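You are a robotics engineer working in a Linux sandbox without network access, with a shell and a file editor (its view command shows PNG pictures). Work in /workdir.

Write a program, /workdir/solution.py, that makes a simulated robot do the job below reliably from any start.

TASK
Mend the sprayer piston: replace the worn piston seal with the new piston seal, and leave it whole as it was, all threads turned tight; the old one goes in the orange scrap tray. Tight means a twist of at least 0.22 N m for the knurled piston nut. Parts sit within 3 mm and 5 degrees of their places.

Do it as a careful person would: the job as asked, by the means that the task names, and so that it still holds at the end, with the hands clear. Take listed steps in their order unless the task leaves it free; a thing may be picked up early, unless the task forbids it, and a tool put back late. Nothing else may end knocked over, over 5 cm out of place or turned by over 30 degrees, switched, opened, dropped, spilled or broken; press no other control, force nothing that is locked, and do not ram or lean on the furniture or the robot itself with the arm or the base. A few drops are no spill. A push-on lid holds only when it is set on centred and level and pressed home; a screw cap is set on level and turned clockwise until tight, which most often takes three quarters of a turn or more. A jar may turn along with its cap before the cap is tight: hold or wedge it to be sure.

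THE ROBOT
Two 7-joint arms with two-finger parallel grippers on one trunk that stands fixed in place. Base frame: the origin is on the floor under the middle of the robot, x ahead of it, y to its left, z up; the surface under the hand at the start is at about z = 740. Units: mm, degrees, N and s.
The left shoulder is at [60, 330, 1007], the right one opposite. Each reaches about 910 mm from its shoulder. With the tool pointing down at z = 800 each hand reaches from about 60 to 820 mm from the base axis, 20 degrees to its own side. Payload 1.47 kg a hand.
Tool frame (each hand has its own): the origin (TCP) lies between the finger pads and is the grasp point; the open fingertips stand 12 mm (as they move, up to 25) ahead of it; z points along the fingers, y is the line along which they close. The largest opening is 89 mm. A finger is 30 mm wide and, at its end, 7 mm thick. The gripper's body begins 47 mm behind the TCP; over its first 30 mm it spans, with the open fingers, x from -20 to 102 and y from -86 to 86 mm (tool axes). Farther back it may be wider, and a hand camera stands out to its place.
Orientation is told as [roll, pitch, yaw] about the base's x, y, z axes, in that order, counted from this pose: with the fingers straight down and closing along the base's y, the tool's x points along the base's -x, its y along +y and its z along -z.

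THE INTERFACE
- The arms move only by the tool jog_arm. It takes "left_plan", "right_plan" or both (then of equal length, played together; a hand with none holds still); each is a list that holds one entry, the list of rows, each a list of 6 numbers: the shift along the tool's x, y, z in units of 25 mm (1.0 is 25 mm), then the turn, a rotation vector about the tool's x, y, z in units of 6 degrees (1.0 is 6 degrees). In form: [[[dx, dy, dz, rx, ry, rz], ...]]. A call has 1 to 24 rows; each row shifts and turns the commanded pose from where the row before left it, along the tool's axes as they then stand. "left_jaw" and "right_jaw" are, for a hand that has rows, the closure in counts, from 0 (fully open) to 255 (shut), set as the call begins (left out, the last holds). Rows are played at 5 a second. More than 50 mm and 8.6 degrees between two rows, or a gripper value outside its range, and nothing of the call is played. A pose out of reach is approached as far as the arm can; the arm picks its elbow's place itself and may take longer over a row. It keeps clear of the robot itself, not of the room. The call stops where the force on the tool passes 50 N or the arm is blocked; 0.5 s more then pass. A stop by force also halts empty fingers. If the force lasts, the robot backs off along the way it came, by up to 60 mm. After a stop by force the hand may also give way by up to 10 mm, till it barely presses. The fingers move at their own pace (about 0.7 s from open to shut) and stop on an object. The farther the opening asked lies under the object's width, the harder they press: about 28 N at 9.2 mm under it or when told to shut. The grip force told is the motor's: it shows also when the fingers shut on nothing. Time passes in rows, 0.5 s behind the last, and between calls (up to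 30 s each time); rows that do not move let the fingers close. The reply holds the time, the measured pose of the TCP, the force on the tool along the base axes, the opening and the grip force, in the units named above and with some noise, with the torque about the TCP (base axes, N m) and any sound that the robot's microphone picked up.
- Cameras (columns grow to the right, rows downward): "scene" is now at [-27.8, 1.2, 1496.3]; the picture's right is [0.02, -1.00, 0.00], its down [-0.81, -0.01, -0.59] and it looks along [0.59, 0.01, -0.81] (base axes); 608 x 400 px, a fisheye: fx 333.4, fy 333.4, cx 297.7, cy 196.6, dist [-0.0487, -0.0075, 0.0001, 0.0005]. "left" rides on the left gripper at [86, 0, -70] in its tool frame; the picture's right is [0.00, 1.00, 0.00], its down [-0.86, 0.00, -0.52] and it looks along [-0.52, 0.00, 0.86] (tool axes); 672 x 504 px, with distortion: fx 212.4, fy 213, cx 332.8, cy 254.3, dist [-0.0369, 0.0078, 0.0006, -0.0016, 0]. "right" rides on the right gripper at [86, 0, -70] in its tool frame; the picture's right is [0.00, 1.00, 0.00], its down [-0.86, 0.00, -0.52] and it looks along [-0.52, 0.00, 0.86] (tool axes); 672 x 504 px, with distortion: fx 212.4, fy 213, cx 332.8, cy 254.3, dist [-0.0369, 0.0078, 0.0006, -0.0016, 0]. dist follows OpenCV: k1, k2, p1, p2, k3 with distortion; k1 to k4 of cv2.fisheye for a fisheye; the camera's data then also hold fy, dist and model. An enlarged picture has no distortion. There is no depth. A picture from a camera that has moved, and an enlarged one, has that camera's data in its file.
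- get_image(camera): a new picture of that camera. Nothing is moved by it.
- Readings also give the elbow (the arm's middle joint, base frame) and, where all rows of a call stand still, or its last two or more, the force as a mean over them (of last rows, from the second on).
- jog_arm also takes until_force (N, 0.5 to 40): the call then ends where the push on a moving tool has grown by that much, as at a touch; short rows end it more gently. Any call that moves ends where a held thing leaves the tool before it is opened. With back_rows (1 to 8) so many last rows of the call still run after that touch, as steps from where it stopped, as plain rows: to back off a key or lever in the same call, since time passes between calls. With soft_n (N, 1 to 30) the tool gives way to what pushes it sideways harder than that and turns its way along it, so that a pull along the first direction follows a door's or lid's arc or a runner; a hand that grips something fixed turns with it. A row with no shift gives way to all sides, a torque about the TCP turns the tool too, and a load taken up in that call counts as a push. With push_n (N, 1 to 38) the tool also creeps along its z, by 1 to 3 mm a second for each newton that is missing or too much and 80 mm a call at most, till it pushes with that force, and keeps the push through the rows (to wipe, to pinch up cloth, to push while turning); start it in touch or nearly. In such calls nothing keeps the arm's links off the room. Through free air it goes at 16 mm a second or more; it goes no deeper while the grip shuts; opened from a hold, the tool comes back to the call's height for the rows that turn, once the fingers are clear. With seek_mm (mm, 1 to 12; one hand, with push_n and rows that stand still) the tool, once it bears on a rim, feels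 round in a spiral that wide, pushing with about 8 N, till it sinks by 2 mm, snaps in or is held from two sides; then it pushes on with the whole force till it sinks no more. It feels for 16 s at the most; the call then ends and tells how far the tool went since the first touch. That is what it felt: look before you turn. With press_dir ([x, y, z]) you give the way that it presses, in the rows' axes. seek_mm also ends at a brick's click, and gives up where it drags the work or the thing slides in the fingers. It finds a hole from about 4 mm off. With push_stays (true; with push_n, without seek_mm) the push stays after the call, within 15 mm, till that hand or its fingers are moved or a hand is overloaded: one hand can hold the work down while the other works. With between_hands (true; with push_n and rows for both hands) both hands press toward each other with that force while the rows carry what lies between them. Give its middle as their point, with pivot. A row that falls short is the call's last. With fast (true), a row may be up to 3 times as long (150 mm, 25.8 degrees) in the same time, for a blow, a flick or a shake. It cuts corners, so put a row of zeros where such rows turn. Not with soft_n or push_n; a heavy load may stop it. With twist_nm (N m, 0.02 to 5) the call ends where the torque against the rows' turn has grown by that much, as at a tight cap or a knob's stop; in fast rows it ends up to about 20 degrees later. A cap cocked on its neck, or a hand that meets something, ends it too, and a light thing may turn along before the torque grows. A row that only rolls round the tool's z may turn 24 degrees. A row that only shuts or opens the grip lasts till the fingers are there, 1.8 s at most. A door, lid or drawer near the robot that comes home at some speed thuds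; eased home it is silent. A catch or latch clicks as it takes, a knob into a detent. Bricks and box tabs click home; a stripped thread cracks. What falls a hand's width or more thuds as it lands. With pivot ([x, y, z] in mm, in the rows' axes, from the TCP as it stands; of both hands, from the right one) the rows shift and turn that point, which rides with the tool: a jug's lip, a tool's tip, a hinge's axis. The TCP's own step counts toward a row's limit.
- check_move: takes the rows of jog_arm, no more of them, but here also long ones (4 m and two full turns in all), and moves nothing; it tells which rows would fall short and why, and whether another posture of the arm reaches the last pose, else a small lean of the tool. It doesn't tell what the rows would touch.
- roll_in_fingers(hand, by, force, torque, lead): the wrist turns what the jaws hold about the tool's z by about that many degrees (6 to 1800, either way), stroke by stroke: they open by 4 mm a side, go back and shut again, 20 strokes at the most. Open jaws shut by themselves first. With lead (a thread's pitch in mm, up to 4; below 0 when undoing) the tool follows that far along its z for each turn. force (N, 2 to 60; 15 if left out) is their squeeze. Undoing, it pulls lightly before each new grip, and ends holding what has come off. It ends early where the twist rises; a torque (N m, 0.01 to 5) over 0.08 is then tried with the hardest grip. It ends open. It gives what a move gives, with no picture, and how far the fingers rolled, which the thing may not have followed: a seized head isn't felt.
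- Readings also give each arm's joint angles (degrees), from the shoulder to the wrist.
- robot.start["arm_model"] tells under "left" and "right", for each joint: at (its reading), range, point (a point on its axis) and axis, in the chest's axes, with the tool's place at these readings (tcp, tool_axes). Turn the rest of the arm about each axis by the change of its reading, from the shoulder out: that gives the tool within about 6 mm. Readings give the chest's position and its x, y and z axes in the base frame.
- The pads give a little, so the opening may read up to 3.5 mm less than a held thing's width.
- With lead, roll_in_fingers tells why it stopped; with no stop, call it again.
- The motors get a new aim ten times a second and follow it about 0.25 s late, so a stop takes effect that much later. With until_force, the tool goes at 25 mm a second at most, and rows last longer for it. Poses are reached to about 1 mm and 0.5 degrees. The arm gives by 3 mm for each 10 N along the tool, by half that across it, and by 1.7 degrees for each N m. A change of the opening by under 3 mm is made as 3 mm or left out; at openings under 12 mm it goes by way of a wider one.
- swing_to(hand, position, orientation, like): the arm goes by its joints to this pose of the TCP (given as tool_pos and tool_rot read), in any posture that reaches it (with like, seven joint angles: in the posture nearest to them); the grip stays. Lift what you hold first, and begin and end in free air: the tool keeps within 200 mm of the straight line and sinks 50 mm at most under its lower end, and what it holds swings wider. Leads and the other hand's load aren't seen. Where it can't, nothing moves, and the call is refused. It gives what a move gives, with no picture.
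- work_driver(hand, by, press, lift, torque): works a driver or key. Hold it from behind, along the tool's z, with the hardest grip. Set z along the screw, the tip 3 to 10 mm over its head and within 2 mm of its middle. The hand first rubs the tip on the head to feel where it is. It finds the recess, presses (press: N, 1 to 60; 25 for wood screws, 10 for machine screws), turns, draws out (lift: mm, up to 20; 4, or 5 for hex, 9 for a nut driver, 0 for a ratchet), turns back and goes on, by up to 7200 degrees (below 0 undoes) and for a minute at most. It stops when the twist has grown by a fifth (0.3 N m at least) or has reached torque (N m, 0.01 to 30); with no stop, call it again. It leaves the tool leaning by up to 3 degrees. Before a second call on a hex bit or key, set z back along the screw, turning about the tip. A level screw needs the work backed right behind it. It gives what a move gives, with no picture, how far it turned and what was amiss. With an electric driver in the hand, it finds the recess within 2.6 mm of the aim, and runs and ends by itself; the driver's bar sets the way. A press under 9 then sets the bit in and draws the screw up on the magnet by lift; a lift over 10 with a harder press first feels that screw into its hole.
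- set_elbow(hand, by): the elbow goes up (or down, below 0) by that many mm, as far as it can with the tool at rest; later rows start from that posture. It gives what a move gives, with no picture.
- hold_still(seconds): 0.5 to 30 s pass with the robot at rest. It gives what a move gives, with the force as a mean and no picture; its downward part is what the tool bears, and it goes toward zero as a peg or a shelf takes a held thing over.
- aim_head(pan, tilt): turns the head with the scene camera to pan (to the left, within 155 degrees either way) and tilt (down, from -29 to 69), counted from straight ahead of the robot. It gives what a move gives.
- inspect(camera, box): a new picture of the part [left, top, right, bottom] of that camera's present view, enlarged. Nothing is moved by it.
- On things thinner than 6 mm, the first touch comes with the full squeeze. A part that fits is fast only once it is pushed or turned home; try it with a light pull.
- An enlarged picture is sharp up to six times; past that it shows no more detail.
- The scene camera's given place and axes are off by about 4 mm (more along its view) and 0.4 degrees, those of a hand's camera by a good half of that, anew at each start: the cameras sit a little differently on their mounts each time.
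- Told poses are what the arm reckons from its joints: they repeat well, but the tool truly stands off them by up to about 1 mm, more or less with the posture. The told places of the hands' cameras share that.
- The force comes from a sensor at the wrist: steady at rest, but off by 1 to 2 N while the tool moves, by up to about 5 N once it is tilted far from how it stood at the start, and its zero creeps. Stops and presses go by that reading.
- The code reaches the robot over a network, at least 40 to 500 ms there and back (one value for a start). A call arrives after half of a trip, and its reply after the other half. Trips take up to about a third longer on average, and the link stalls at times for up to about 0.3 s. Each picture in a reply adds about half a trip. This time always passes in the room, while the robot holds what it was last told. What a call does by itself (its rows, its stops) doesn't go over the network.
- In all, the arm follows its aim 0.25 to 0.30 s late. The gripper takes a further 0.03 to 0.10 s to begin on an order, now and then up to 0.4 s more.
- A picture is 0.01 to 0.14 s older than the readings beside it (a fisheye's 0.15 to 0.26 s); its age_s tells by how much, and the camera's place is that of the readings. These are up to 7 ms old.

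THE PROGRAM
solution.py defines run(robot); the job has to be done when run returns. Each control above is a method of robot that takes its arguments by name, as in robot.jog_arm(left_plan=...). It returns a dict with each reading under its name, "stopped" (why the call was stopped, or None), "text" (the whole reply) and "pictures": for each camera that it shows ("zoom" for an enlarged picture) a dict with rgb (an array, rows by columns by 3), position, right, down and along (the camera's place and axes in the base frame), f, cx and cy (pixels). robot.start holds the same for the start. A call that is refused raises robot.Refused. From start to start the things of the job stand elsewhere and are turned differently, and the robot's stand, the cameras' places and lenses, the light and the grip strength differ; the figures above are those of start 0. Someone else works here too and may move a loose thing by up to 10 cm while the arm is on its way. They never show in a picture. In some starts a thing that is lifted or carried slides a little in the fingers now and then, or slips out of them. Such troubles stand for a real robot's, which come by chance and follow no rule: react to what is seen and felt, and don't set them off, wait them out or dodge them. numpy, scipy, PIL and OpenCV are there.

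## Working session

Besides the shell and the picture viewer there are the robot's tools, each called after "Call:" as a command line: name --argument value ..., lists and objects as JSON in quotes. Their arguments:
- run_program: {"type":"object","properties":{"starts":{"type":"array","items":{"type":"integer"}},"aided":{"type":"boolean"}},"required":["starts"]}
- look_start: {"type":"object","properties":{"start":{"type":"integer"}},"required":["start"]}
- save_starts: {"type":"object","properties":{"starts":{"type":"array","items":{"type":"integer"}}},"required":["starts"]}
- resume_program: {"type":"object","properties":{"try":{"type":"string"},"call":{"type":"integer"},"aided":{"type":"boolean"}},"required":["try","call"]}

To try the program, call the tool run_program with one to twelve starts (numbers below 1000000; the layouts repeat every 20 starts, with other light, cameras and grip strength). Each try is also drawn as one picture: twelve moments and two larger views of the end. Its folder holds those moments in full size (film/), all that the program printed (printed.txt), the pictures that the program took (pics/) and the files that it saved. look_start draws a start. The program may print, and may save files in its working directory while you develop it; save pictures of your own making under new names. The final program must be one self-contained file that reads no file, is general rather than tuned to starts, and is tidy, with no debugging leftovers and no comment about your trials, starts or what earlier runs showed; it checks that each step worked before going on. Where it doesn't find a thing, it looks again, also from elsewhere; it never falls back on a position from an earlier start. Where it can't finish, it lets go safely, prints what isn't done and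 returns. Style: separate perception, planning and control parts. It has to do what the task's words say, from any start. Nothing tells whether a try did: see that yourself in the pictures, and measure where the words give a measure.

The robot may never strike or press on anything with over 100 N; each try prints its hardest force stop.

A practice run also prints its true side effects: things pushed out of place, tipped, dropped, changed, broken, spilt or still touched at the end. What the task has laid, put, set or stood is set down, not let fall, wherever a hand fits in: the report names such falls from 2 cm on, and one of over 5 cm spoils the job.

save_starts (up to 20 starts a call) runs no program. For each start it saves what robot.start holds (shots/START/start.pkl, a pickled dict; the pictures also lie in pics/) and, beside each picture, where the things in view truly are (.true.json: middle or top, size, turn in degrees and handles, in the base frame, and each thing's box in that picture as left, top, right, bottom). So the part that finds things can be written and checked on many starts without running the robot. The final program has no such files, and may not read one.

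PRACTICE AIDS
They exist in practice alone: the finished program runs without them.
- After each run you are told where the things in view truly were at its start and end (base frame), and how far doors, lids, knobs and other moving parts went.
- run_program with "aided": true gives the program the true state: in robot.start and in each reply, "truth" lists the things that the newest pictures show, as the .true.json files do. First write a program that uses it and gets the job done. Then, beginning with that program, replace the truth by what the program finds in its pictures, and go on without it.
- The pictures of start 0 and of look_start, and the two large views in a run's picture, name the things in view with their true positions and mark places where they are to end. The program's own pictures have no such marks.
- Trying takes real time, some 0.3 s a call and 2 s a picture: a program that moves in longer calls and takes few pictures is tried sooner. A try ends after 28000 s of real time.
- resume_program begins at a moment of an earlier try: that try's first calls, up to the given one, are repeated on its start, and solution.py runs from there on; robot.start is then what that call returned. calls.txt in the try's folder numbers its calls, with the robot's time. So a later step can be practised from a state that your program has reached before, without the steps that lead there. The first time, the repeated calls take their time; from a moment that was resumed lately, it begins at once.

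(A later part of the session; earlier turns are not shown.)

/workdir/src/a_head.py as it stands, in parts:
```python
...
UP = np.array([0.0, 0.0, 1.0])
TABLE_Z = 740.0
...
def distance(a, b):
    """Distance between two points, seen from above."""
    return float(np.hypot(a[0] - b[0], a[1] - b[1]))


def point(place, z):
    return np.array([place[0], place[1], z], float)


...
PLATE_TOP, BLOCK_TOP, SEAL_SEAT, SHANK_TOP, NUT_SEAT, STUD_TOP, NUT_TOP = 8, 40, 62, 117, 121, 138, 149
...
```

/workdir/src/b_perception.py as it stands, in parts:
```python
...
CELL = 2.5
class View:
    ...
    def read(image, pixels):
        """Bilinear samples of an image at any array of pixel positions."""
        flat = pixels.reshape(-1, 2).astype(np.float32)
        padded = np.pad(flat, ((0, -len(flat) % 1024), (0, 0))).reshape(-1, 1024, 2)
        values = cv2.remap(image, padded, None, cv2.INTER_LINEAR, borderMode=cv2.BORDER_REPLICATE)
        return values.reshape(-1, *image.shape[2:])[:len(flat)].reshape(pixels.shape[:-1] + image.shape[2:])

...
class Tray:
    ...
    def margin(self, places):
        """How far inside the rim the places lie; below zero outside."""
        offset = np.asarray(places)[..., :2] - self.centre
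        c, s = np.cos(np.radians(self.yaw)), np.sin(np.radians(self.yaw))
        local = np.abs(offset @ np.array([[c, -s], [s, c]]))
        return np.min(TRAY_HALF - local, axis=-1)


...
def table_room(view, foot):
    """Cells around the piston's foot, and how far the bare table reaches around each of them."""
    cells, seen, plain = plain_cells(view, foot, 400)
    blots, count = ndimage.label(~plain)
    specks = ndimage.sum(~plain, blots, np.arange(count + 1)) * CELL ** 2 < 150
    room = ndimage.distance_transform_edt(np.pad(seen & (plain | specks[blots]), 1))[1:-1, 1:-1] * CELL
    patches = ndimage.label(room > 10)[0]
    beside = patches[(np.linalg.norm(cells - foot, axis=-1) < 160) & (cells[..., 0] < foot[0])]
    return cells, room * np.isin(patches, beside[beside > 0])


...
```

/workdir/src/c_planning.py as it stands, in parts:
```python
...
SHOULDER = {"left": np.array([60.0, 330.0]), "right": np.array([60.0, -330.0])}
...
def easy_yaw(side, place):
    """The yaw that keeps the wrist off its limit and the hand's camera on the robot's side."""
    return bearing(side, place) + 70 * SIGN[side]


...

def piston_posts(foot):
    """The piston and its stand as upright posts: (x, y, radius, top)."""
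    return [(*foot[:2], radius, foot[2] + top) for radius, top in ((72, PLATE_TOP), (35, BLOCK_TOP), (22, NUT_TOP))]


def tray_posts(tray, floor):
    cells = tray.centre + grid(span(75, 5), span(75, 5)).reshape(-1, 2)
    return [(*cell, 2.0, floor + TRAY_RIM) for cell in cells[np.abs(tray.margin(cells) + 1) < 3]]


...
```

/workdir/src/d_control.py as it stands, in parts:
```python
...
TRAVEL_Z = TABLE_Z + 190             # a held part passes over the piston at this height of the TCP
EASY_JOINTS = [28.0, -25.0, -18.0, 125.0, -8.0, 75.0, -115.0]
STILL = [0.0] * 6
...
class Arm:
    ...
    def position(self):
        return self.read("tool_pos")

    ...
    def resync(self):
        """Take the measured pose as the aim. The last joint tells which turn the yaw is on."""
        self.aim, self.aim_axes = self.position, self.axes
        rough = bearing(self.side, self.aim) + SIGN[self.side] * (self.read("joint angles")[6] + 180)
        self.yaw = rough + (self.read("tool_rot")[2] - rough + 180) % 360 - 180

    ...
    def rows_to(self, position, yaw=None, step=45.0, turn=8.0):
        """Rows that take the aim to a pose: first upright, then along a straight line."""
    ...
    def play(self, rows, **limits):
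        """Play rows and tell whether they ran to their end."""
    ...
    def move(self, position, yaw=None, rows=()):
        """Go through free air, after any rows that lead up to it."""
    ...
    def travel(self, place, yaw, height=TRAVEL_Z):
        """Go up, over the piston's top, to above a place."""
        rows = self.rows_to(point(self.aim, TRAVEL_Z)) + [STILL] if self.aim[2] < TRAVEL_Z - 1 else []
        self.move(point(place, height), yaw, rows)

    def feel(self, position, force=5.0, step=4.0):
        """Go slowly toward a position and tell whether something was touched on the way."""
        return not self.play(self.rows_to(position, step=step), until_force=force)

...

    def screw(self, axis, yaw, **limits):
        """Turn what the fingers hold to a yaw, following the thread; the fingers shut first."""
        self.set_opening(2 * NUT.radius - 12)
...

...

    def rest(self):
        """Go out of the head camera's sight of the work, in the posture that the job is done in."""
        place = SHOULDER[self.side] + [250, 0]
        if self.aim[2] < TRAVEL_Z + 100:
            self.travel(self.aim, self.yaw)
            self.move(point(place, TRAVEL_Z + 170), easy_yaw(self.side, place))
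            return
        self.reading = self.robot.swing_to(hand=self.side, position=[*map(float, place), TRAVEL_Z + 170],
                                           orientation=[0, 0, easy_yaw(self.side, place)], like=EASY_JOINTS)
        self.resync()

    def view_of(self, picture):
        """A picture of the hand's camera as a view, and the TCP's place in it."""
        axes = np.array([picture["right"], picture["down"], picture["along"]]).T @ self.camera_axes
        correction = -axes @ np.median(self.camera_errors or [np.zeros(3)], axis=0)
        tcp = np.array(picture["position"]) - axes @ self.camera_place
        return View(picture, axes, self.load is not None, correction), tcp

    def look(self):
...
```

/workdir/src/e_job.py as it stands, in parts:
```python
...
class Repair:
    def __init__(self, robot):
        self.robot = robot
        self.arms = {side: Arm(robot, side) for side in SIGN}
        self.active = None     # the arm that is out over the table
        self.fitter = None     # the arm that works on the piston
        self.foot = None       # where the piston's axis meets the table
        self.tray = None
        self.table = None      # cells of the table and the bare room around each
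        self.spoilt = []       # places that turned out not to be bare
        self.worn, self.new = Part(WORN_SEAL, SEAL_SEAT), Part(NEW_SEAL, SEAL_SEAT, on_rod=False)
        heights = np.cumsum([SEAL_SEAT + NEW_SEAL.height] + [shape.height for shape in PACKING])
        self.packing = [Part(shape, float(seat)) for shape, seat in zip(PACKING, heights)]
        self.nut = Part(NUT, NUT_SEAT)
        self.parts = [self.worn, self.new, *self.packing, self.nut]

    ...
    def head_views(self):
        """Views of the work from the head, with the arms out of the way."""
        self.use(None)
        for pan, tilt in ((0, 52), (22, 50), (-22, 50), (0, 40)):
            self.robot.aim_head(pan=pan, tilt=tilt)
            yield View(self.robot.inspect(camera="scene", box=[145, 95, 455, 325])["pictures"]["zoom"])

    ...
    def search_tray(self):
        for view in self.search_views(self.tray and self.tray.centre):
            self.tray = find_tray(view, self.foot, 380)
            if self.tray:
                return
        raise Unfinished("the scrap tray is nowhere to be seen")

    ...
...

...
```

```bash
        """The height of the nut's top, felt with the shut fingers, or None."""
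        arm = self.fitter
        arm.set_opening(0)
        arm.move(self.foot + (NUT_TOP + TIP_AHEAD + 17) * UP, easy_yaw(arm.side, self.foot))
        touched = arm.feel(self.foot + (NUT_TOP + TIP_AHEAD - 14) * UP, force=3, step=2)
        top = arm.position[2] - TIP_AHEAD
        arm.move(point(self.foot, TRAVEL_Z))
        return top if touched else None

    # --- Moving loose parts --------------------------------------------------------------------

    def posts(self, without):
        """What the hand has to keep clear of, but for one part."""
        loose = [(*part.place[:2], part.shape.radius, part.place[2] + part.shape.height)
                 for part in self.parts if part is not without and part.place is not None]
        return piston_posts(self.foot) + tray_posts(self.tray, self.foot[2]) + loose

    def pick(self, part):
        """Pick a loose part up, with the fitting arm if that reaches it. Gives the arm."""
        blocked, opening = [], 2 * part.shape.radius + 18
        for _ in range(TRIES + 2):
            arm = self.use(self.fitter.side if in_reach(self.fitter.side, part.place) else nearer_side(part.place))
            yaw = grasp_yaw(arm.side, part.place + grip_depth(part.shape) * UP, opening, self.posts(part), blocked)
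            arm.set_opening(opening)
            arm.travel(part.place, yaw)
            arm.move(point(part.place, self.foot[2] + 115))
            place = self.sight(arm.look(), part, part.place, 120)
            if place is None:
                self.search(part)
                continue
            shift, part.place = distance(place, part.place), place
            if shift > 10:
                continue
            arm.move(point(place, arm.aim[2]))
            if arm.feel(place + grip_depth(part.shape) * UP, step=5):
                blocked.append(yaw)
            elif arm.grip(part.shape):
                arm.load, part.place = part.shape, None
                return arm
            else:
                arm.release(opening)
        raise Unfinished(f"the {part.shape.name} could not be picked up")

    def lay_down(self, arm, part, place):
        """Lower the held part from above a place until it rests there, and let go. Tells whether it did."""
        goal = place + grip_depth(part.shape) * UP
        arm.move(point(place, self.foot[2] + 85))
        touched = arm.feel(goal + 12 * UP, step=5) or arm.feel(goal - 8 * UP, force=4, step=2)
        if not touched or arm.position[2] > goal[2] + 9:
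            return False
        arm.release(2 * part.shape.radius + 12)
        part.place = np.array(place)
        return True

    def park(self, arm, part, sides):
        """Set the held part down on bare table where the arms of `sides` reach it."""
        for _ in range(TRIES):
            taken = [(other.place, 85) for other in self.parts if other.place is not None]
            taken += [(self.tray.centre, 120)] + [(place, 50) for place in self.spoilt]
            place = parking_place(*self.table, self.foot, sides, taken)
            arm.travel(place, grasp_yaw(arm.side, place + grip_depth(part.shape) * UP, 62, self.posts(part)))
            if is_bare(arm.look(), place) and self.lay_down(arm, part, place):
                return
            self.spoilt.append(place)
        raise Unfinished(f"no bare place was found for the {part.shape.name}")

    def take(self, part, side):
        """Get a part into the hand of a side, by way of the table if only the other one reaches it."""
        for _ in range(3):
            arm = self.arms[side]
            if arm.load is part.shape:
                return arm
            if self.active and self.active.load:
                self.park(self.active, part, (side, self.active.side))
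            if part.on_rod:
                self.take_off(part)
            elif in_reach(side, part.place):
                self.pick_with(part, side)
            else:
                self.pick_with(part, nearer_side(part.place))
        if self.arms[side].load is part.shape:
            return self.arms[side]
        raise Unfinished(f"the {side} hand cannot get hold of the {part.shape.name}")

    def carry(self, part, attempt):
        """Repeat an attempt at moving a part until it works, finding the part again if it slips out."""
        for _ in range(TRIES):
            try:
                if attempt(part):
                    return
            except Slipped:
                self.find_dropped(part)
        raise Unfinished(f"the {part.shape.name} could not be put in its place")

    def find_dropped(self, part):
        arm = self.active
        below = point(arm.position, self.foot[2])
        arm.release(62)
        part.on_rod, part.place = False, None
        if distance(below, self.foot) < 30:
            arm.travel(self.foot, easy_yaw(arm.side, self.foot))
            seat = STUD_TOP - 5 if part is self.nut else part.seat
            part.on_rod = bool(find(arm.look(), part.shape, self.foot + seat * UP, 5))
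        if not part.on_rod:
            part.place = below
            self.search(part)

    def set_aside(self, part):
        def attempt(part):
            self.park(self.take(part, self.fitter.side), part, (self.fitter.side,))
            return True

        self.carry(part, attempt)

    def scrap(self, part):
        def attempt(part):
            side = self.fitter.side
            if not in_reach(side, tray_spot(side, self.tray)):
                side = nearer_side(self.tray.centre)
            if not in_reach(side, tray_spot(side, self.tray)):
                raise Unfinished("the scrap tray is out of reach")
            arm = self.take(part, side)
            place = point(tray_spot(side, self.tray), self.foot[2] + TRAY_FLOOR)
            arm.travel(place, grasp_yaw(side, place + grip_depth(part.shape) * UP, 56, self.posts(part)))
            for height in (TRAVEL_Z, self.foot[2] + 110):
                arm.move(point(place, height))
                tray = find_tray(arm.look(), point(place, self.foot[2]), 120)
                if tray is None:
                    self.park(arm, part, (side,))
                    self.search_tray()
                    return False
                self.tray = tray
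                if distance(tray_spot(side, tray), place) > 10:
                    return False
            return self.lay_down(arm, part, place) and self.lies_in_tray(arm, part)

        self.carry(part, attempt)

    def lies_in_tray(self, arm, part):
        arm.travel(part.place, arm.yaw)
        view = arm.look()
        self.tray = find_tray(view, point(part.place, self.foot[2]), 120) or self.tray
        place = self.sight(view, part, part.place, 120)
        if place is None:
            self.search(part)
        else:
            part.place = place
        return self.tray.margin(part.place) > 15

    # --- Work on the piston --------------------------------------------------------------------

    def over_rod(self, part, height):
        """Where the TCP is when a part is held on the axis with its underside at a height."""
        return self.foot + (height + grip_depth(part.shape)) * UP

    def take_off(self, part):
        """Lift the topmost part off the rod."""
        arm = self.use(self.fitter.side)
        if part is self.nut:
            self.unscrew()
        else:
            arm.set_opening(60)
            arm.travel(self.foot, easy_yaw(arm.side, self.foot))
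            if arm.feel(self.over_rod(part, part.seat), step=5):
                raise Unfinished(f"the hand cannot get down to the {part.shape.name}")
            arm.settle(self.over_rod(part, part.seat))
            if not arm.grip(part.shape):
                raise Unfinished(f"the {part.shape.name} is not where it belongs on the rod")
        offset = (self.foot + part.seat * UP - arm.position) @ arm.axes
        arm.load, part.on_rod = part.shape, False
        if arm.feel(self.over_rod(part, STUD_TOP + 6), force=25, step=5):
            part.on_rod = True
            arm.release(60)
            return
        arm.move(point(self.foot, TRAVEL_Z))
        if part is not self.nut:
            arm.note_camera_error(offset)

    def unscrew(self):
        """Turn the nut until it comes along with a light pull. It ends in the fingers."""
        arm = self.fitter
        low, high = stroke_ends(arm.side, self.foot)
        arm.set_opening(60)
        arm.travel(self.foot, low)
        if arm.feel(self.over_rod(self.nut, self.nut.seat)):
            raise Unfinished("the hand cannot get down to the nut")
        arm.settle(self.over_rod(self.nut, self.nut.seat))
        arm.aim = self.over_rod(self.nut, self.nut.seat)
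        for stroke in range(16):
            if not arm.screw(self.foot, high) or not arm.holds(NUT):
                raise Unfinished("the nut does not turn")
            if arm.aim[2] > self.over_rod(self.nut, STUD_TOP - 7)[2]:
                if arm.comes_along():
                    return
                arm.aim = arm.aim
            arm.wind_back(low)
        raise Unfinished("the nut does not come off")

    def fit(self, part):
        """Put a part on the rod."""
        def attempt(part):
            arm = self.take(part, self.fitter.side)
            arm.travel(self.foot, easy_yaw(arm.side, self.foot))
            offset, sighting = arm.look_at_load()
            if sighting.edges < 0.6 or sighting.tilt > 2.5 or abs(offset[0]) > 6 \
                    or abs(offset[2] - grip_depth(part.shape)) > 3:
                self.park(arm, part, (arm.side,))
                return False
            return self.start_nut(offset) if part is self.nut else self.slide_on(part, offset)

        self.carry(part, attempt)

    def slide_on(self, part, offset):
        """Slide the held ring, whose underside is at `offset` in the hand, down to its seat."""
        arm = self.fitter
        level = self.foot - arm.aim_axes @ offset       # the TCP for a ring on the axis, at table height
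        arm.move(level + (STUD_TOP + 8) * UP)
        if arm.feel(level + (SHANK_TOP + 7) * UP, force=6):
            return False
        arm.settle(level + (SHANK_TOP + 7) * UP)
        arm.feel(level + (part.seat - 4) * UP, force=8)
        if arm.position[2] - level[2] > part.seat + 2.5:
            arm.play([STILL] * 4, push_n=10, seek_mm=4)
            arm.resync()
        if abs(arm.position[2] - level[2] - part.seat) > 2.5:
            arm.feel(point(arm.aim, level[2] + STUD_TOP + 6), force=25, step=5)
            return False
        arm.release(60)
        part.on_rod = True
        return True

    def start_nut(self, offset):
        """Set the held nut on the stud and turn it until a light pull no longer lifts it."""
        arm = self.fitter
        low, high = stroke_ends(arm.side, self.foot)
        arm.play(arm.rows_to(arm.aim, high, turn=23))
        level = self.foot - arm.aim_axes @ offset
        arm.move(level + (STUD_TOP + 4) * UP)
        arm.settle(level + (STUD_TOP + 4) * UP)
        if not arm.feel(level + (STUD_TOP - 10) * UP, force=4, step=1.5) \
                or arm.position[2] - level[2] > STUD_TOP - 1:
            arm.move(point(arm.aim, TRAVEL_Z))
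            return False
        arm.load, self.nut.on_rod = None, True
        arm.release(52)
        arm.settle(self.over_rod(self.nut, STUD_TOP - 5))
        arm.aim = self.over_rod(self.nut, STUD_TOP - 5)
        for stroke in range(5):
            arm.screw(self.foot, low)
            if stroke >= 1:
                if not arm.comes_along():
                    return True
                arm.play(arm.rows_to(self.over_rod(self.nut, STUD_TOP - 6)))
            arm.wind_back(high)
        raise Unfinished("the nut does not take on the thread")

    def tighten(self):
        """Run the nut down, then turn it by small steps until it bears the aimed twist."""
        arm = self.fitter
        low, high = stroke_ends(arm.side, self.foot)
        for _ in range(16):
            arm.wind_back(high)
            lowest = self.over_rod(self.nut, NUT_SEAT + 1)[2]
            if arm.aim[2] < lowest:
                arm.play(arm.rows_to(point(self.foot, lowest)))
            if arm.screw(self.foot, low, twist_nm=0.15):
                continue
            for _ in range(14):
                if arm.yaw < low - 15:
                    break
                arm.play(arm.rows_to(point(self.foot, arm.aim[2]), arm.yaw - 2.5) + [STILL] * 3)
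                if arm.twist > AIMED_TWIST - 0.04 and arm.steady_twist() > AIMED_TWIST:
                    arm.release(60)
                    return
        raise Unfinished("the nut does not get tight")

    def check_piston(self):
        arm = self.fitter
        arm.travel(self.foot, easy_yaw(arm.side, self.foot), TRAVEL_Z + 15)
        if not find(arm.look(), PISTON, self.foot, 5):
            raise Unfinished("the piston does not look whole")
        top = self.feel_nut_top()
        if top is None or abs(top - self.foot[2] - NUT_TOP) > 1.5:
            raise Unfinished("the nut does not sit at its height")

    def clear_away(self):
        """Set down whatever is still held, let go, and take the hands away."""
        arm = self.active
        if arm is None:
            return
        try:
            if arm.load:
                held = next(part for part in self.parts
                            if part.shape is arm.load and not part.on_rod and part.place is None)
                self.park(arm, held, (arm.side,))
        except (Unfinished, Slipped, self.robot.Refused) as trouble:
            print(f"The held part could not be set down: {trouble}")
        if not arm.load:
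            arm.release(max(arm.opening, 56))
        arm.rest()


def run(robot):
    repair = Repair(robot)
    steps = repair.steps()
    try:
        while steps:
            _, action, arguments = steps[0]
            action(*arguments)
            steps.pop(0)
        print("The piston is whole on its new seal, the nut is tight and the worn seal is in the scrap tray.")
    except (Unfinished, robot.Refused) as trouble:
        print(f"Stopped: {trouble}. Not done: {'; '.join(words for words, _, _ in steps)}.")
    try:
        repair.clear_away()
    except (Unfinished, Slipped, robot.Refused) as trouble:
        print(f"The hands are not clear: {trouble}.")
EOF
python3 - <<'EOF'
s=open('/workdir/src/e_job.py').read()
s=s.replace('''    def pick(self, part):
        """Pick a loose part up, with the fitting arm if that reaches it. Gives the arm."""''','''    def pick(self, part, side):
        """Pick a loose part up, with the hand of a side if that reaches it."""''')
s=s.replace("arm = self.use(self.fitter.side if in_reach(self.fitter.side, part.place) else nearer_side(part.place))","arm = self.use(side if in_reach(side, part.place) else nearer_side(part.place))")
s=s.replace('''                arm.load, part.place = part.shape, None
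                return arm
''','''                arm.load, part.place = part.shape, None
                return
''')
i=s.index("        for _ in range(3):\n            arm = self.arms[side]"); j=s.index("    def carry(")
s=s[:i]+'''        for _ in range(TRIES):
            if self.arms[side].load:
                return self.arms[side]
            if self.active and self.active.load:
                self.park(self.active, part, (side, self.active.side))
            elif part.on_rod:
                self.take_off(part)
            else:
                self.pick(part, side)
        raise Unfinished(f"the {side} hand cannot get hold of the {part.shape.name}")

'''+s[j:]
s=s.replace('''            if arm.aim[2] > self.over_rod(self.nut, STUD_TOP - 7)[2]:
                if arm.comes_along():
                    return
                arm.aim = arm.aim
''','''            if arm.aim[2] > self.over_rod(self.nut, STUD_TOP - 7)[2] and arm.comes_along():
                return
''')
open('/workdir/src/e_job.py','w').write(s)
s=open('/workdir/src/d_control.py').read()
i=s.index("        height = self.aim[2] + PITCH"); j=s.index("    def wind_back")
s=s[:i]+'''        rows = [STILL] * 2 + self.rows_to(point(axis, self.aim[2]))
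        rows += self.rows_to(self.aim + UP * PITCH * (yaw - self.yaw) / 360, yaw, turn=23)
        return self.play(rows, **limits)

'''+s[j:]
open('/workdir/src/d_control.py','w').write(s)
EOF
cat > src/z_debug.py <<'EOF'


# ---- development logging only ----
import time as _time, traceback as _tb, sys as _sys
_LOG=open('log.txt','w',buffering=1); _T0=_time.time()
def log(*a): print(*a,file=_LOG)
class _Spy:
    def __init__(s,r): s._r=r; s.start=r.start; s.Refused=r.Refused; s.n=0; s.seen={}
    def __getattr__(s,name):
        f=getattr(s._r,name)
        def call(**k):
            who=[fr.name for fr in _tb.extract_stack()[-6:-1] if fr.name not in('play','call','wrapped','attempt','carry','run','_run','<module>')]
            try: r=f(**k)
            except s._r.Refused as e: log('REFUSED',name,e); raise
            s.n+=1
            h='right' if ('right_plan' in k or 'right' in (k.get('hand'),k.get('camera'))) else 'left'
            o={a:b for a,b in k.items() if not a.endswith(('_plan','like','box','camera','hand'))}
            ex=[l for l in r['text'].split('\n') if any(w in l for w in('reach','sound','felt','sank','went','thud','click','crack'))]
            if name in('get_image','inspect','aim_head'): log(s.n,r.get('time'),name,k.get('camera'),'/'.join(who[-3:]))
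            else: log(s.n,r['time'],'/'.join(who[-3:]),h[0],r[h+'_tool_pos'],r[h+'_tool_rot'],'F',r[h+'_force'],'Tz',r[h+'_torque'][2],'w',r[h+'_gripper_width'],r[h+'_finger_force'],'j',round(r[h+'_joint angles'][0]),round(r[h+'_joint angles'][6]),*[f'{a.split("_")[0]}={b}' for a,b in o.items() if 'jaw' not in a],(r['stopped'] or '')[:110],*ex)
            for t in r.get('truth',[]):
                if 'centre' in t and any(w in t['name'] for w in('piston','ring','gland','tray')):
                    pass
            if r.get('truth') and name in('get_image','inspect'):
                log('      TRUE',*['%s%s t%s'%(t['name'][:5],[int(x) for x in t['centre']],t.get('tilt')) for t in r['truth'] if 'centre' in t and any(w in t['name'] for w in('piston','ring','gland','tray'))])
            return r
        return call
def _trace(name,show):
    owner,attr=(globals(),name) if '.' not in name else (globals()[name.split('.')[0]],name.split('.')[1])
    f=owner[attr] if isinstance(owner,dict) else getattr(owner,attr)
    def wrapped(*a,**k):
        r=f(*a,**k); log('   >>',attr,show(r,*a)); return r
    if isinstance(owner,dict): owner[attr]=wrapped
    else: setattr(owner,attr,wrapped)
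_s=lambda s:'%s e%.2f c%.2f tilt%.1f'%(s.place.round(1),s.edges,s.colour,s.tilt)
_trace('find',lambda r,v,sh,*a:[sh.name[:7]]+[_s(s) for s in r])
_trace('find_tray',lambda r,*a:r)
_trace('is_bare',lambda r,*a:r)
_trace('Arm.look_at_load',lambda r,a:(a.load.name[:7],r[0].round(2).tolist(),_s(r[1]),np.round(a.camera_errors,1).tolist()[-1:]))
_trace('Arm.steady_twist',lambda r,*a:r)
_trace('Arm.comes_along',lambda r,*a:r)
_trace('Repair.measure_piston',lambda r,s,*a:(r,s.foot))
_trace('Repair.feel_nut_top',lambda r,s,*a:r)
_run=run
def run(robot):
    _run(_Spy(robot)); log('END real',_time.time()-_T0)
EOF
cat > build.sh <<'EOF'
#!/bin/bash
cd /workdir; cat src/a_head.py src/b_perception.py src/c_planning.py src/d_control.py src/e_job.py > solution.py
for x in "$@"; do cat src/$x.py >> solution.py; done
python3 -m py_compile solution.py && wc -l solution.py
EOF
chmod +x build.sh; ./build.sh z_debug
sed -i "s#^exec(.*#exec(''.join(open('/workdir/src/'+f+'.py').read() for f in ['a_head','b_perception','c_planning','d_control','e_job']))#" plib.py
cat > t6.py <<'EOF'
from plib import *
ims=[]
for d in sorted(glob.glob('runs/009_*')+glob.glob('runs/010_*')):
    T=truth(d); v=view(d+'/pics/006_zoom'); t0=time.time()
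    S=point(T['knurled piston nut'],740); s=find(v,PISTON,WORK_AREA,380)[0]; v.eye+=S-s.place
    cells,room=table_room(v,S); tr=find_tray(v,S,380); N=point(T['new piston seal'],740)
    im=(np.clip(v.read(v.rgb,v.project(cells))*120,0,255)).astype(np.uint8); im[room>=40,1]=200
    taken=[(N,85),(tr.centre,120)]; P=[]
    try:
        for k in range(6):
            p=parking_place(cells,room,S,('left',) if k<5 else ('right','left'),taken); taken.append((p,85)); P.append(p)
    except Unfinished as e: print(e)
    pix=lambda p:tuple(int(x) for x in ((p[:2]-cells[0,0,:2])/CELL)[::-1])
    for k,p in enumerate(P): cv2.circle(im,pix(p),9,(255,255,0) if k<5 else (255,0,255),-1)
    posts=piston_posts(S)+tray_posts(tr,740)+[(*p[:2],22,768) for p in P[:5]]
    side='left' if in_reach('left',N) else 'right'; tcp=N+31.6*UP; yaw=grasp_yaw(side,tcp,62,posts); R=tool_axes(yaw)
    cv2.line(im,pix(N-R[:,1]*73),pix(N+R[:,1]*73),(0,0,0),2); cv2.line(im,pix(N),pix(N+R[:,0]*105),(255,255,255),2)
    ts='left' if in_reach('left',tray_spot('left',tr)) else 'right'; tp=point(tray_spot(ts,tr),775.6); ty=grasp_yaw(ts,tp,56,posts); R=tool_axes(ty)
    cv2.line(im,pix(tp-R[:,1]*70),pix(tp+R[:,1]*70),(0,0,0),2); cv2.line(im,pix(tp),pix(tp+R[:,0]*105),(255,255,255),2)
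    print(d[-2:],side,'yaw %.0f clr %.0f'%(yaw,clearance(tcp,yaw,62,posts)),ts,'yaw %.0f clr %.0f'%(ty,clearance(tp,ty,56,posts)),in_reach(ts,tp),'%.1f'%(time.time()-t0))
    ims.append(im[::-1,::-1][30:-30,20:-20])
tile(ims,5,'v/a.png')
EOF
python3 t6.py
```

```text
1143 solution.py
20 left yaw 22 clr 17 left yaw 55 clr 9 True 1.4
21 left yaw 61 clr 17 right yaw -91 clr 9 True 1.5
22 left yaw 29 clr 18 left yaw 1 clr 9 True 1.8
23 left yaw 31 clr 24 left yaw 59 clr 7 True 1.4
24 left yaw 165 clr 15 left yaw -14 clr 1 True 1.7
25 left yaw 22 clr 32 left yaw 92 clr 9 True 1.4
26 left yaw 31 clr 85 left yaw 108 clr 8 True 1.4
27 left yaw 27 clr 23 left yaw 92 clr 6 True 1.8
28 left yaw 25 clr 26 left yaw 3 clr 8 True 1.5
29 left yaw 29 clr 40 left yaw 56 clr 8 True 1.3
30 left yaw 23 clr 27 left yaw 1 clr 9 True 1.8
31 left yaw 35 clr 20 right yaw -33 clr 8 True 1.5
32 left yaw 30 clr -3 right yaw -123 clr 7 True 1.4
33 left yaw 33 clr 19 left yaw 4 clr 5 True 1.7
34 left yaw 54 clr 15 right yaw -28 clr 7 True 1.4
35 left yaw 156 clr 17 left yaw 36 clr 9 True 1.8
36 left yaw 22 clr 28 right yaw -31 clr 7 True 1.5
37 left yaw 39 clr 30 left yaw 47 clr 4 True 1.5
38 right yaw -56 clr 41 right yaw -50 clr 1 True 1.8
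39 left yaw 15 clr 37 left yaw -14 clr 5 True 1.4
```

View /workdir/v/a.png

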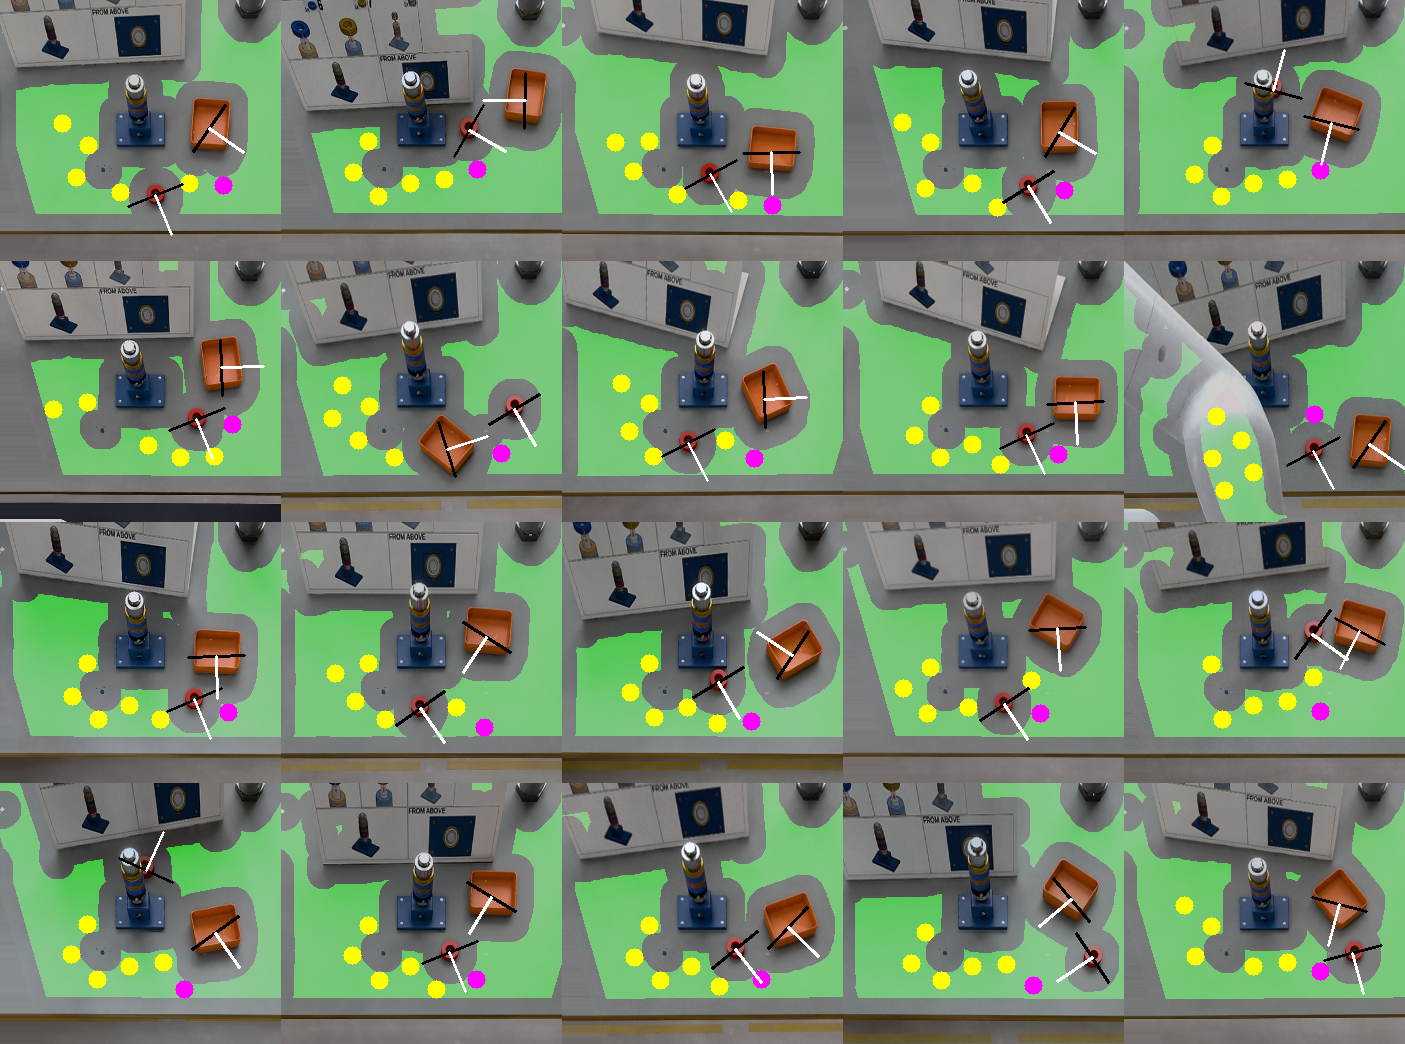

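```bash
cd /workdir && python3 - <<'EOF'
def sub(f,*pairs):
    s=open('/workdir/src/'+f+'.py').read()
    for a,b in pairs:
        assert s.count(a)==1,(f,a,s.count(a))
        s=s.replace(a,b)
    open('/workdir/src/'+f+'.py','w').write(s)
open('/workdir/ed.py','w').write('''def sub(f,*pairs):
    s=open('/workdir/src/'+f+'.py').read()
    for a,b in pairs:
        assert s.count(a)==1,(f,a,s.count(a))
        s=s.replace(a,b)
    open('/workdir/src/'+f+'.py','w').write(s)
def between(f,a,b,new):
    s=open('/workdir/src/'+f+'.py').read()
    i=s.index(a); j=s.index(b,i) if b else len(s)
    open('/workdir/src/'+f+'.py','w').write(s[:i]+new+s[j:])
''')
from ed import between
sub('b_perception',("patches = ndimage.label(room > 10)[0]","patches = ndimage.label(room > 22)[0]"))
between('c_planning','def piston_posts','def tray_posts','''def piston_posts(foot, built_to):
    """The piston, built up to a height, and its stand as upright posts: (x, y, radius, top)."""
    levels = ((72, PLATE_TOP), (35, BLOCK_TOP), (22, built_to), (10, STUD_TOP))
    return [(*foot[:2], radius, foot[2] + top) for radius, top in levels]


def backdrop_posts(cells, room, foot, tray):
    """What stands behind the piston, taken to rise steeply from the edge of the bare table."""
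    depth = ndimage.distance_transform_edt(room == 0) * CELL - 22
    tall = (depth > 30) & (depth < 150) & (cells[..., 0] > foot[0] + 45) & (tray.margin(cells) < -30)
    cells, depth, tall = cells[::4, ::4], depth[::4, ::4], tall[::4, ::4]
    return [(x, y, 5.0, z + 1.8 * d) for (x, y, z), d in zip(cells[tall], depth[tall])]


''')
between('d_control','    def rest(self):','    def view_of','''    def rest(self):
        """Go out of the head camera's sight of the work."""
        place = point(SHOULDER[self.side] + [250, 0], REST_Z)
        self.travel(place, easy_yaw(self.side, place), REST_Z)

    def unwind(self):
        """Go to rest in the posture that the job is done in, whichever the arm stands in."""
        place = point(SHOULDER[self.side] + [250, 0], REST_Z)
        if self.aim[2] < REST_Z - 40:
            self.move(point(self.aim, REST_Z - 40))
        try:
            self.reading = self.robot.swing_to(hand=self.side, position=place.tolist(), like=EASY_JOINTS,
                                               orientation=[0, 0, easy_yaw(self.side, place)])
            self.resync()
        except self.robot.Refused:
            self.rest()

''')
sub('d_control',("EASY_JOINTS = [28.0, -25.0, -18.0, 125.0, -8.0, 75.0, -115.0]","REST_Z = TABLE_Z + 360\nEASY_JOINTS = [25.0, -40.0, -18.0, 130.0, -12.0, 90.0, -120.0]"),
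 ('def screw(self, axis, yaw, **limits):','def screw(self, axis, yaw, press=0.0, **limits):'),
 ("self.rows_to(point(axis, self.aim[2]))\n","self.rows_to(point(axis, self.aim[2] - press))\n"))
sub('e_job',("            arm.rest()\n        for view in self.head_views():","            arm.unwind()\n        for view in self.head_views():"),
 ("        self.spoilt = []  ","        self.backdrop = []     # posts for the tall things behind the piston\n        self.spoilt = []  "),
 ("                        self.search_tray()\n                    if self.new","                        self.search_tray()\n                    self.backdrop = backdrop_posts(*self.table, self.foot, self.tray)\n                    if self.new"),
 ("    def posts(self, without):\n        \"\"\"What the hand has to keep clear of, but for one part.\"\"\"\n",
  "    def posts(self, without, place):\n        \"\"\"What the hand has to keep clear of at a place, but for one part.\"\"\"\n        built_to = max([SEAL_SEAT] + [part.seat + part.shape.height for part in self.parts if part.on_rod])\n        backdrop = [post for post in self.backdrop if distance(post, place) > 55]\n"),
 ("piston_posts(self.foot) + tray_posts(self.tray, self.foot[2]) + loose","piston_posts(self.foot, built_to) + tray_posts(self.tray, self.foot[2]) + loose + backdrop"),
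 ("opening, self.posts(part), blocked)","opening,\n                            self.posts(part, part.place), blocked)"),
 ("62, self.posts(part)))","62, self.posts(part, place)))"),("56, self.posts(part)))","56, self.posts(part, place)))"),
 ('''        if not arm.feel(level + (STUD_TOP - 10) * UP, force=4, step=1.5) \\
                or arm.position[2] - level[2] > STUD_TOP - 1:
            arm.move(point(arm.aim, TRAVEL_Z))
            return False
''','''        arm.feel(level + (STUD_TOP - 10) * UP, force=4, step=1.5)
        if arm.position[2] - level[2] > STUD_TOP - 3.5:
            arm.play([STILL] * 4, push_n=6, seek_mm=3)
            arm.resync()
        if abs(arm.position[2] - level[2] - STUD_TOP + 6) > 2.5:
            arm.move(point(arm.aim, TRAVEL_Z))
            return False
'''),
 ("            arm.screw(self.foot, low)\n","            arm.screw(self.foot, low, press=0.6)\n"))
EOF
sed -i 's/posts=piston_posts(S)+/posts=piston_posts(S,62)+[q for q in backdrop_posts(cells,room,S,tr) if distance(q,N)>55]+/; s/^    side=/    [cv2.circle(im,pix(np.array(q[:2])),1,(255,0,0),-1) for q in backdrop_posts(cells,room,S,tr)]\n    side=/' t6.py; python3 t6.py; ./build.sh z_debug
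```

```text
20 left yaw 22 clr 17 left yaw 55 clr 9 True 1.4
21 left yaw 61 clr 16 right yaw -91 clr 9 True 1.8
22 left yaw 29 clr 18 left yaw 1 clr 9 True 1.6
23 left yaw 31 clr 24 left yaw 59 clr 7 True 1.5
24 left yaw 175 clr 14 left yaw -14 clr 1 True 1.7
25 left yaw 22 clr 32 left yaw 92 clr 9 True 1.6
26 left yaw 31 clr 85 left yaw 108 clr 8 True 1.6
27 left yaw 27 clr 23 left yaw 92 clr 6 True 1.5
28 left yaw 25 clr 26 left yaw 3 clr 8 True 1.8
29 left yaw 29 clr 40 left yaw 56 clr 8 True 1.4
30 left yaw 23 clr 27 left yaw 1 clr 9 True 1.6
31 left yaw 35 clr 20 right yaw -33 clr 8 True 1.5
32 left yaw 30 clr -3 right yaw -123 clr 7 True 1.4
33 left yaw 33 clr 19 left yaw 4 clr 5 True 1.7
34 left yaw 54 clr 15 right yaw -28 clr 7 True 1.2
35 left yaw 151 clr 14 left yaw 36 clr 9 True 1.6
36 left yaw 22 clr 28 right yaw -31 clr 7 True 1.5
37 left yaw 39 clr 30 left yaw 47 clr 4 True 1.3
38 right yaw -56 clr 41 right yaw -50 clr 1 True 1.4
39 left yaw 15 clr 37 left yaw -14 clr 5 True 1.2
1167 solution.py
```

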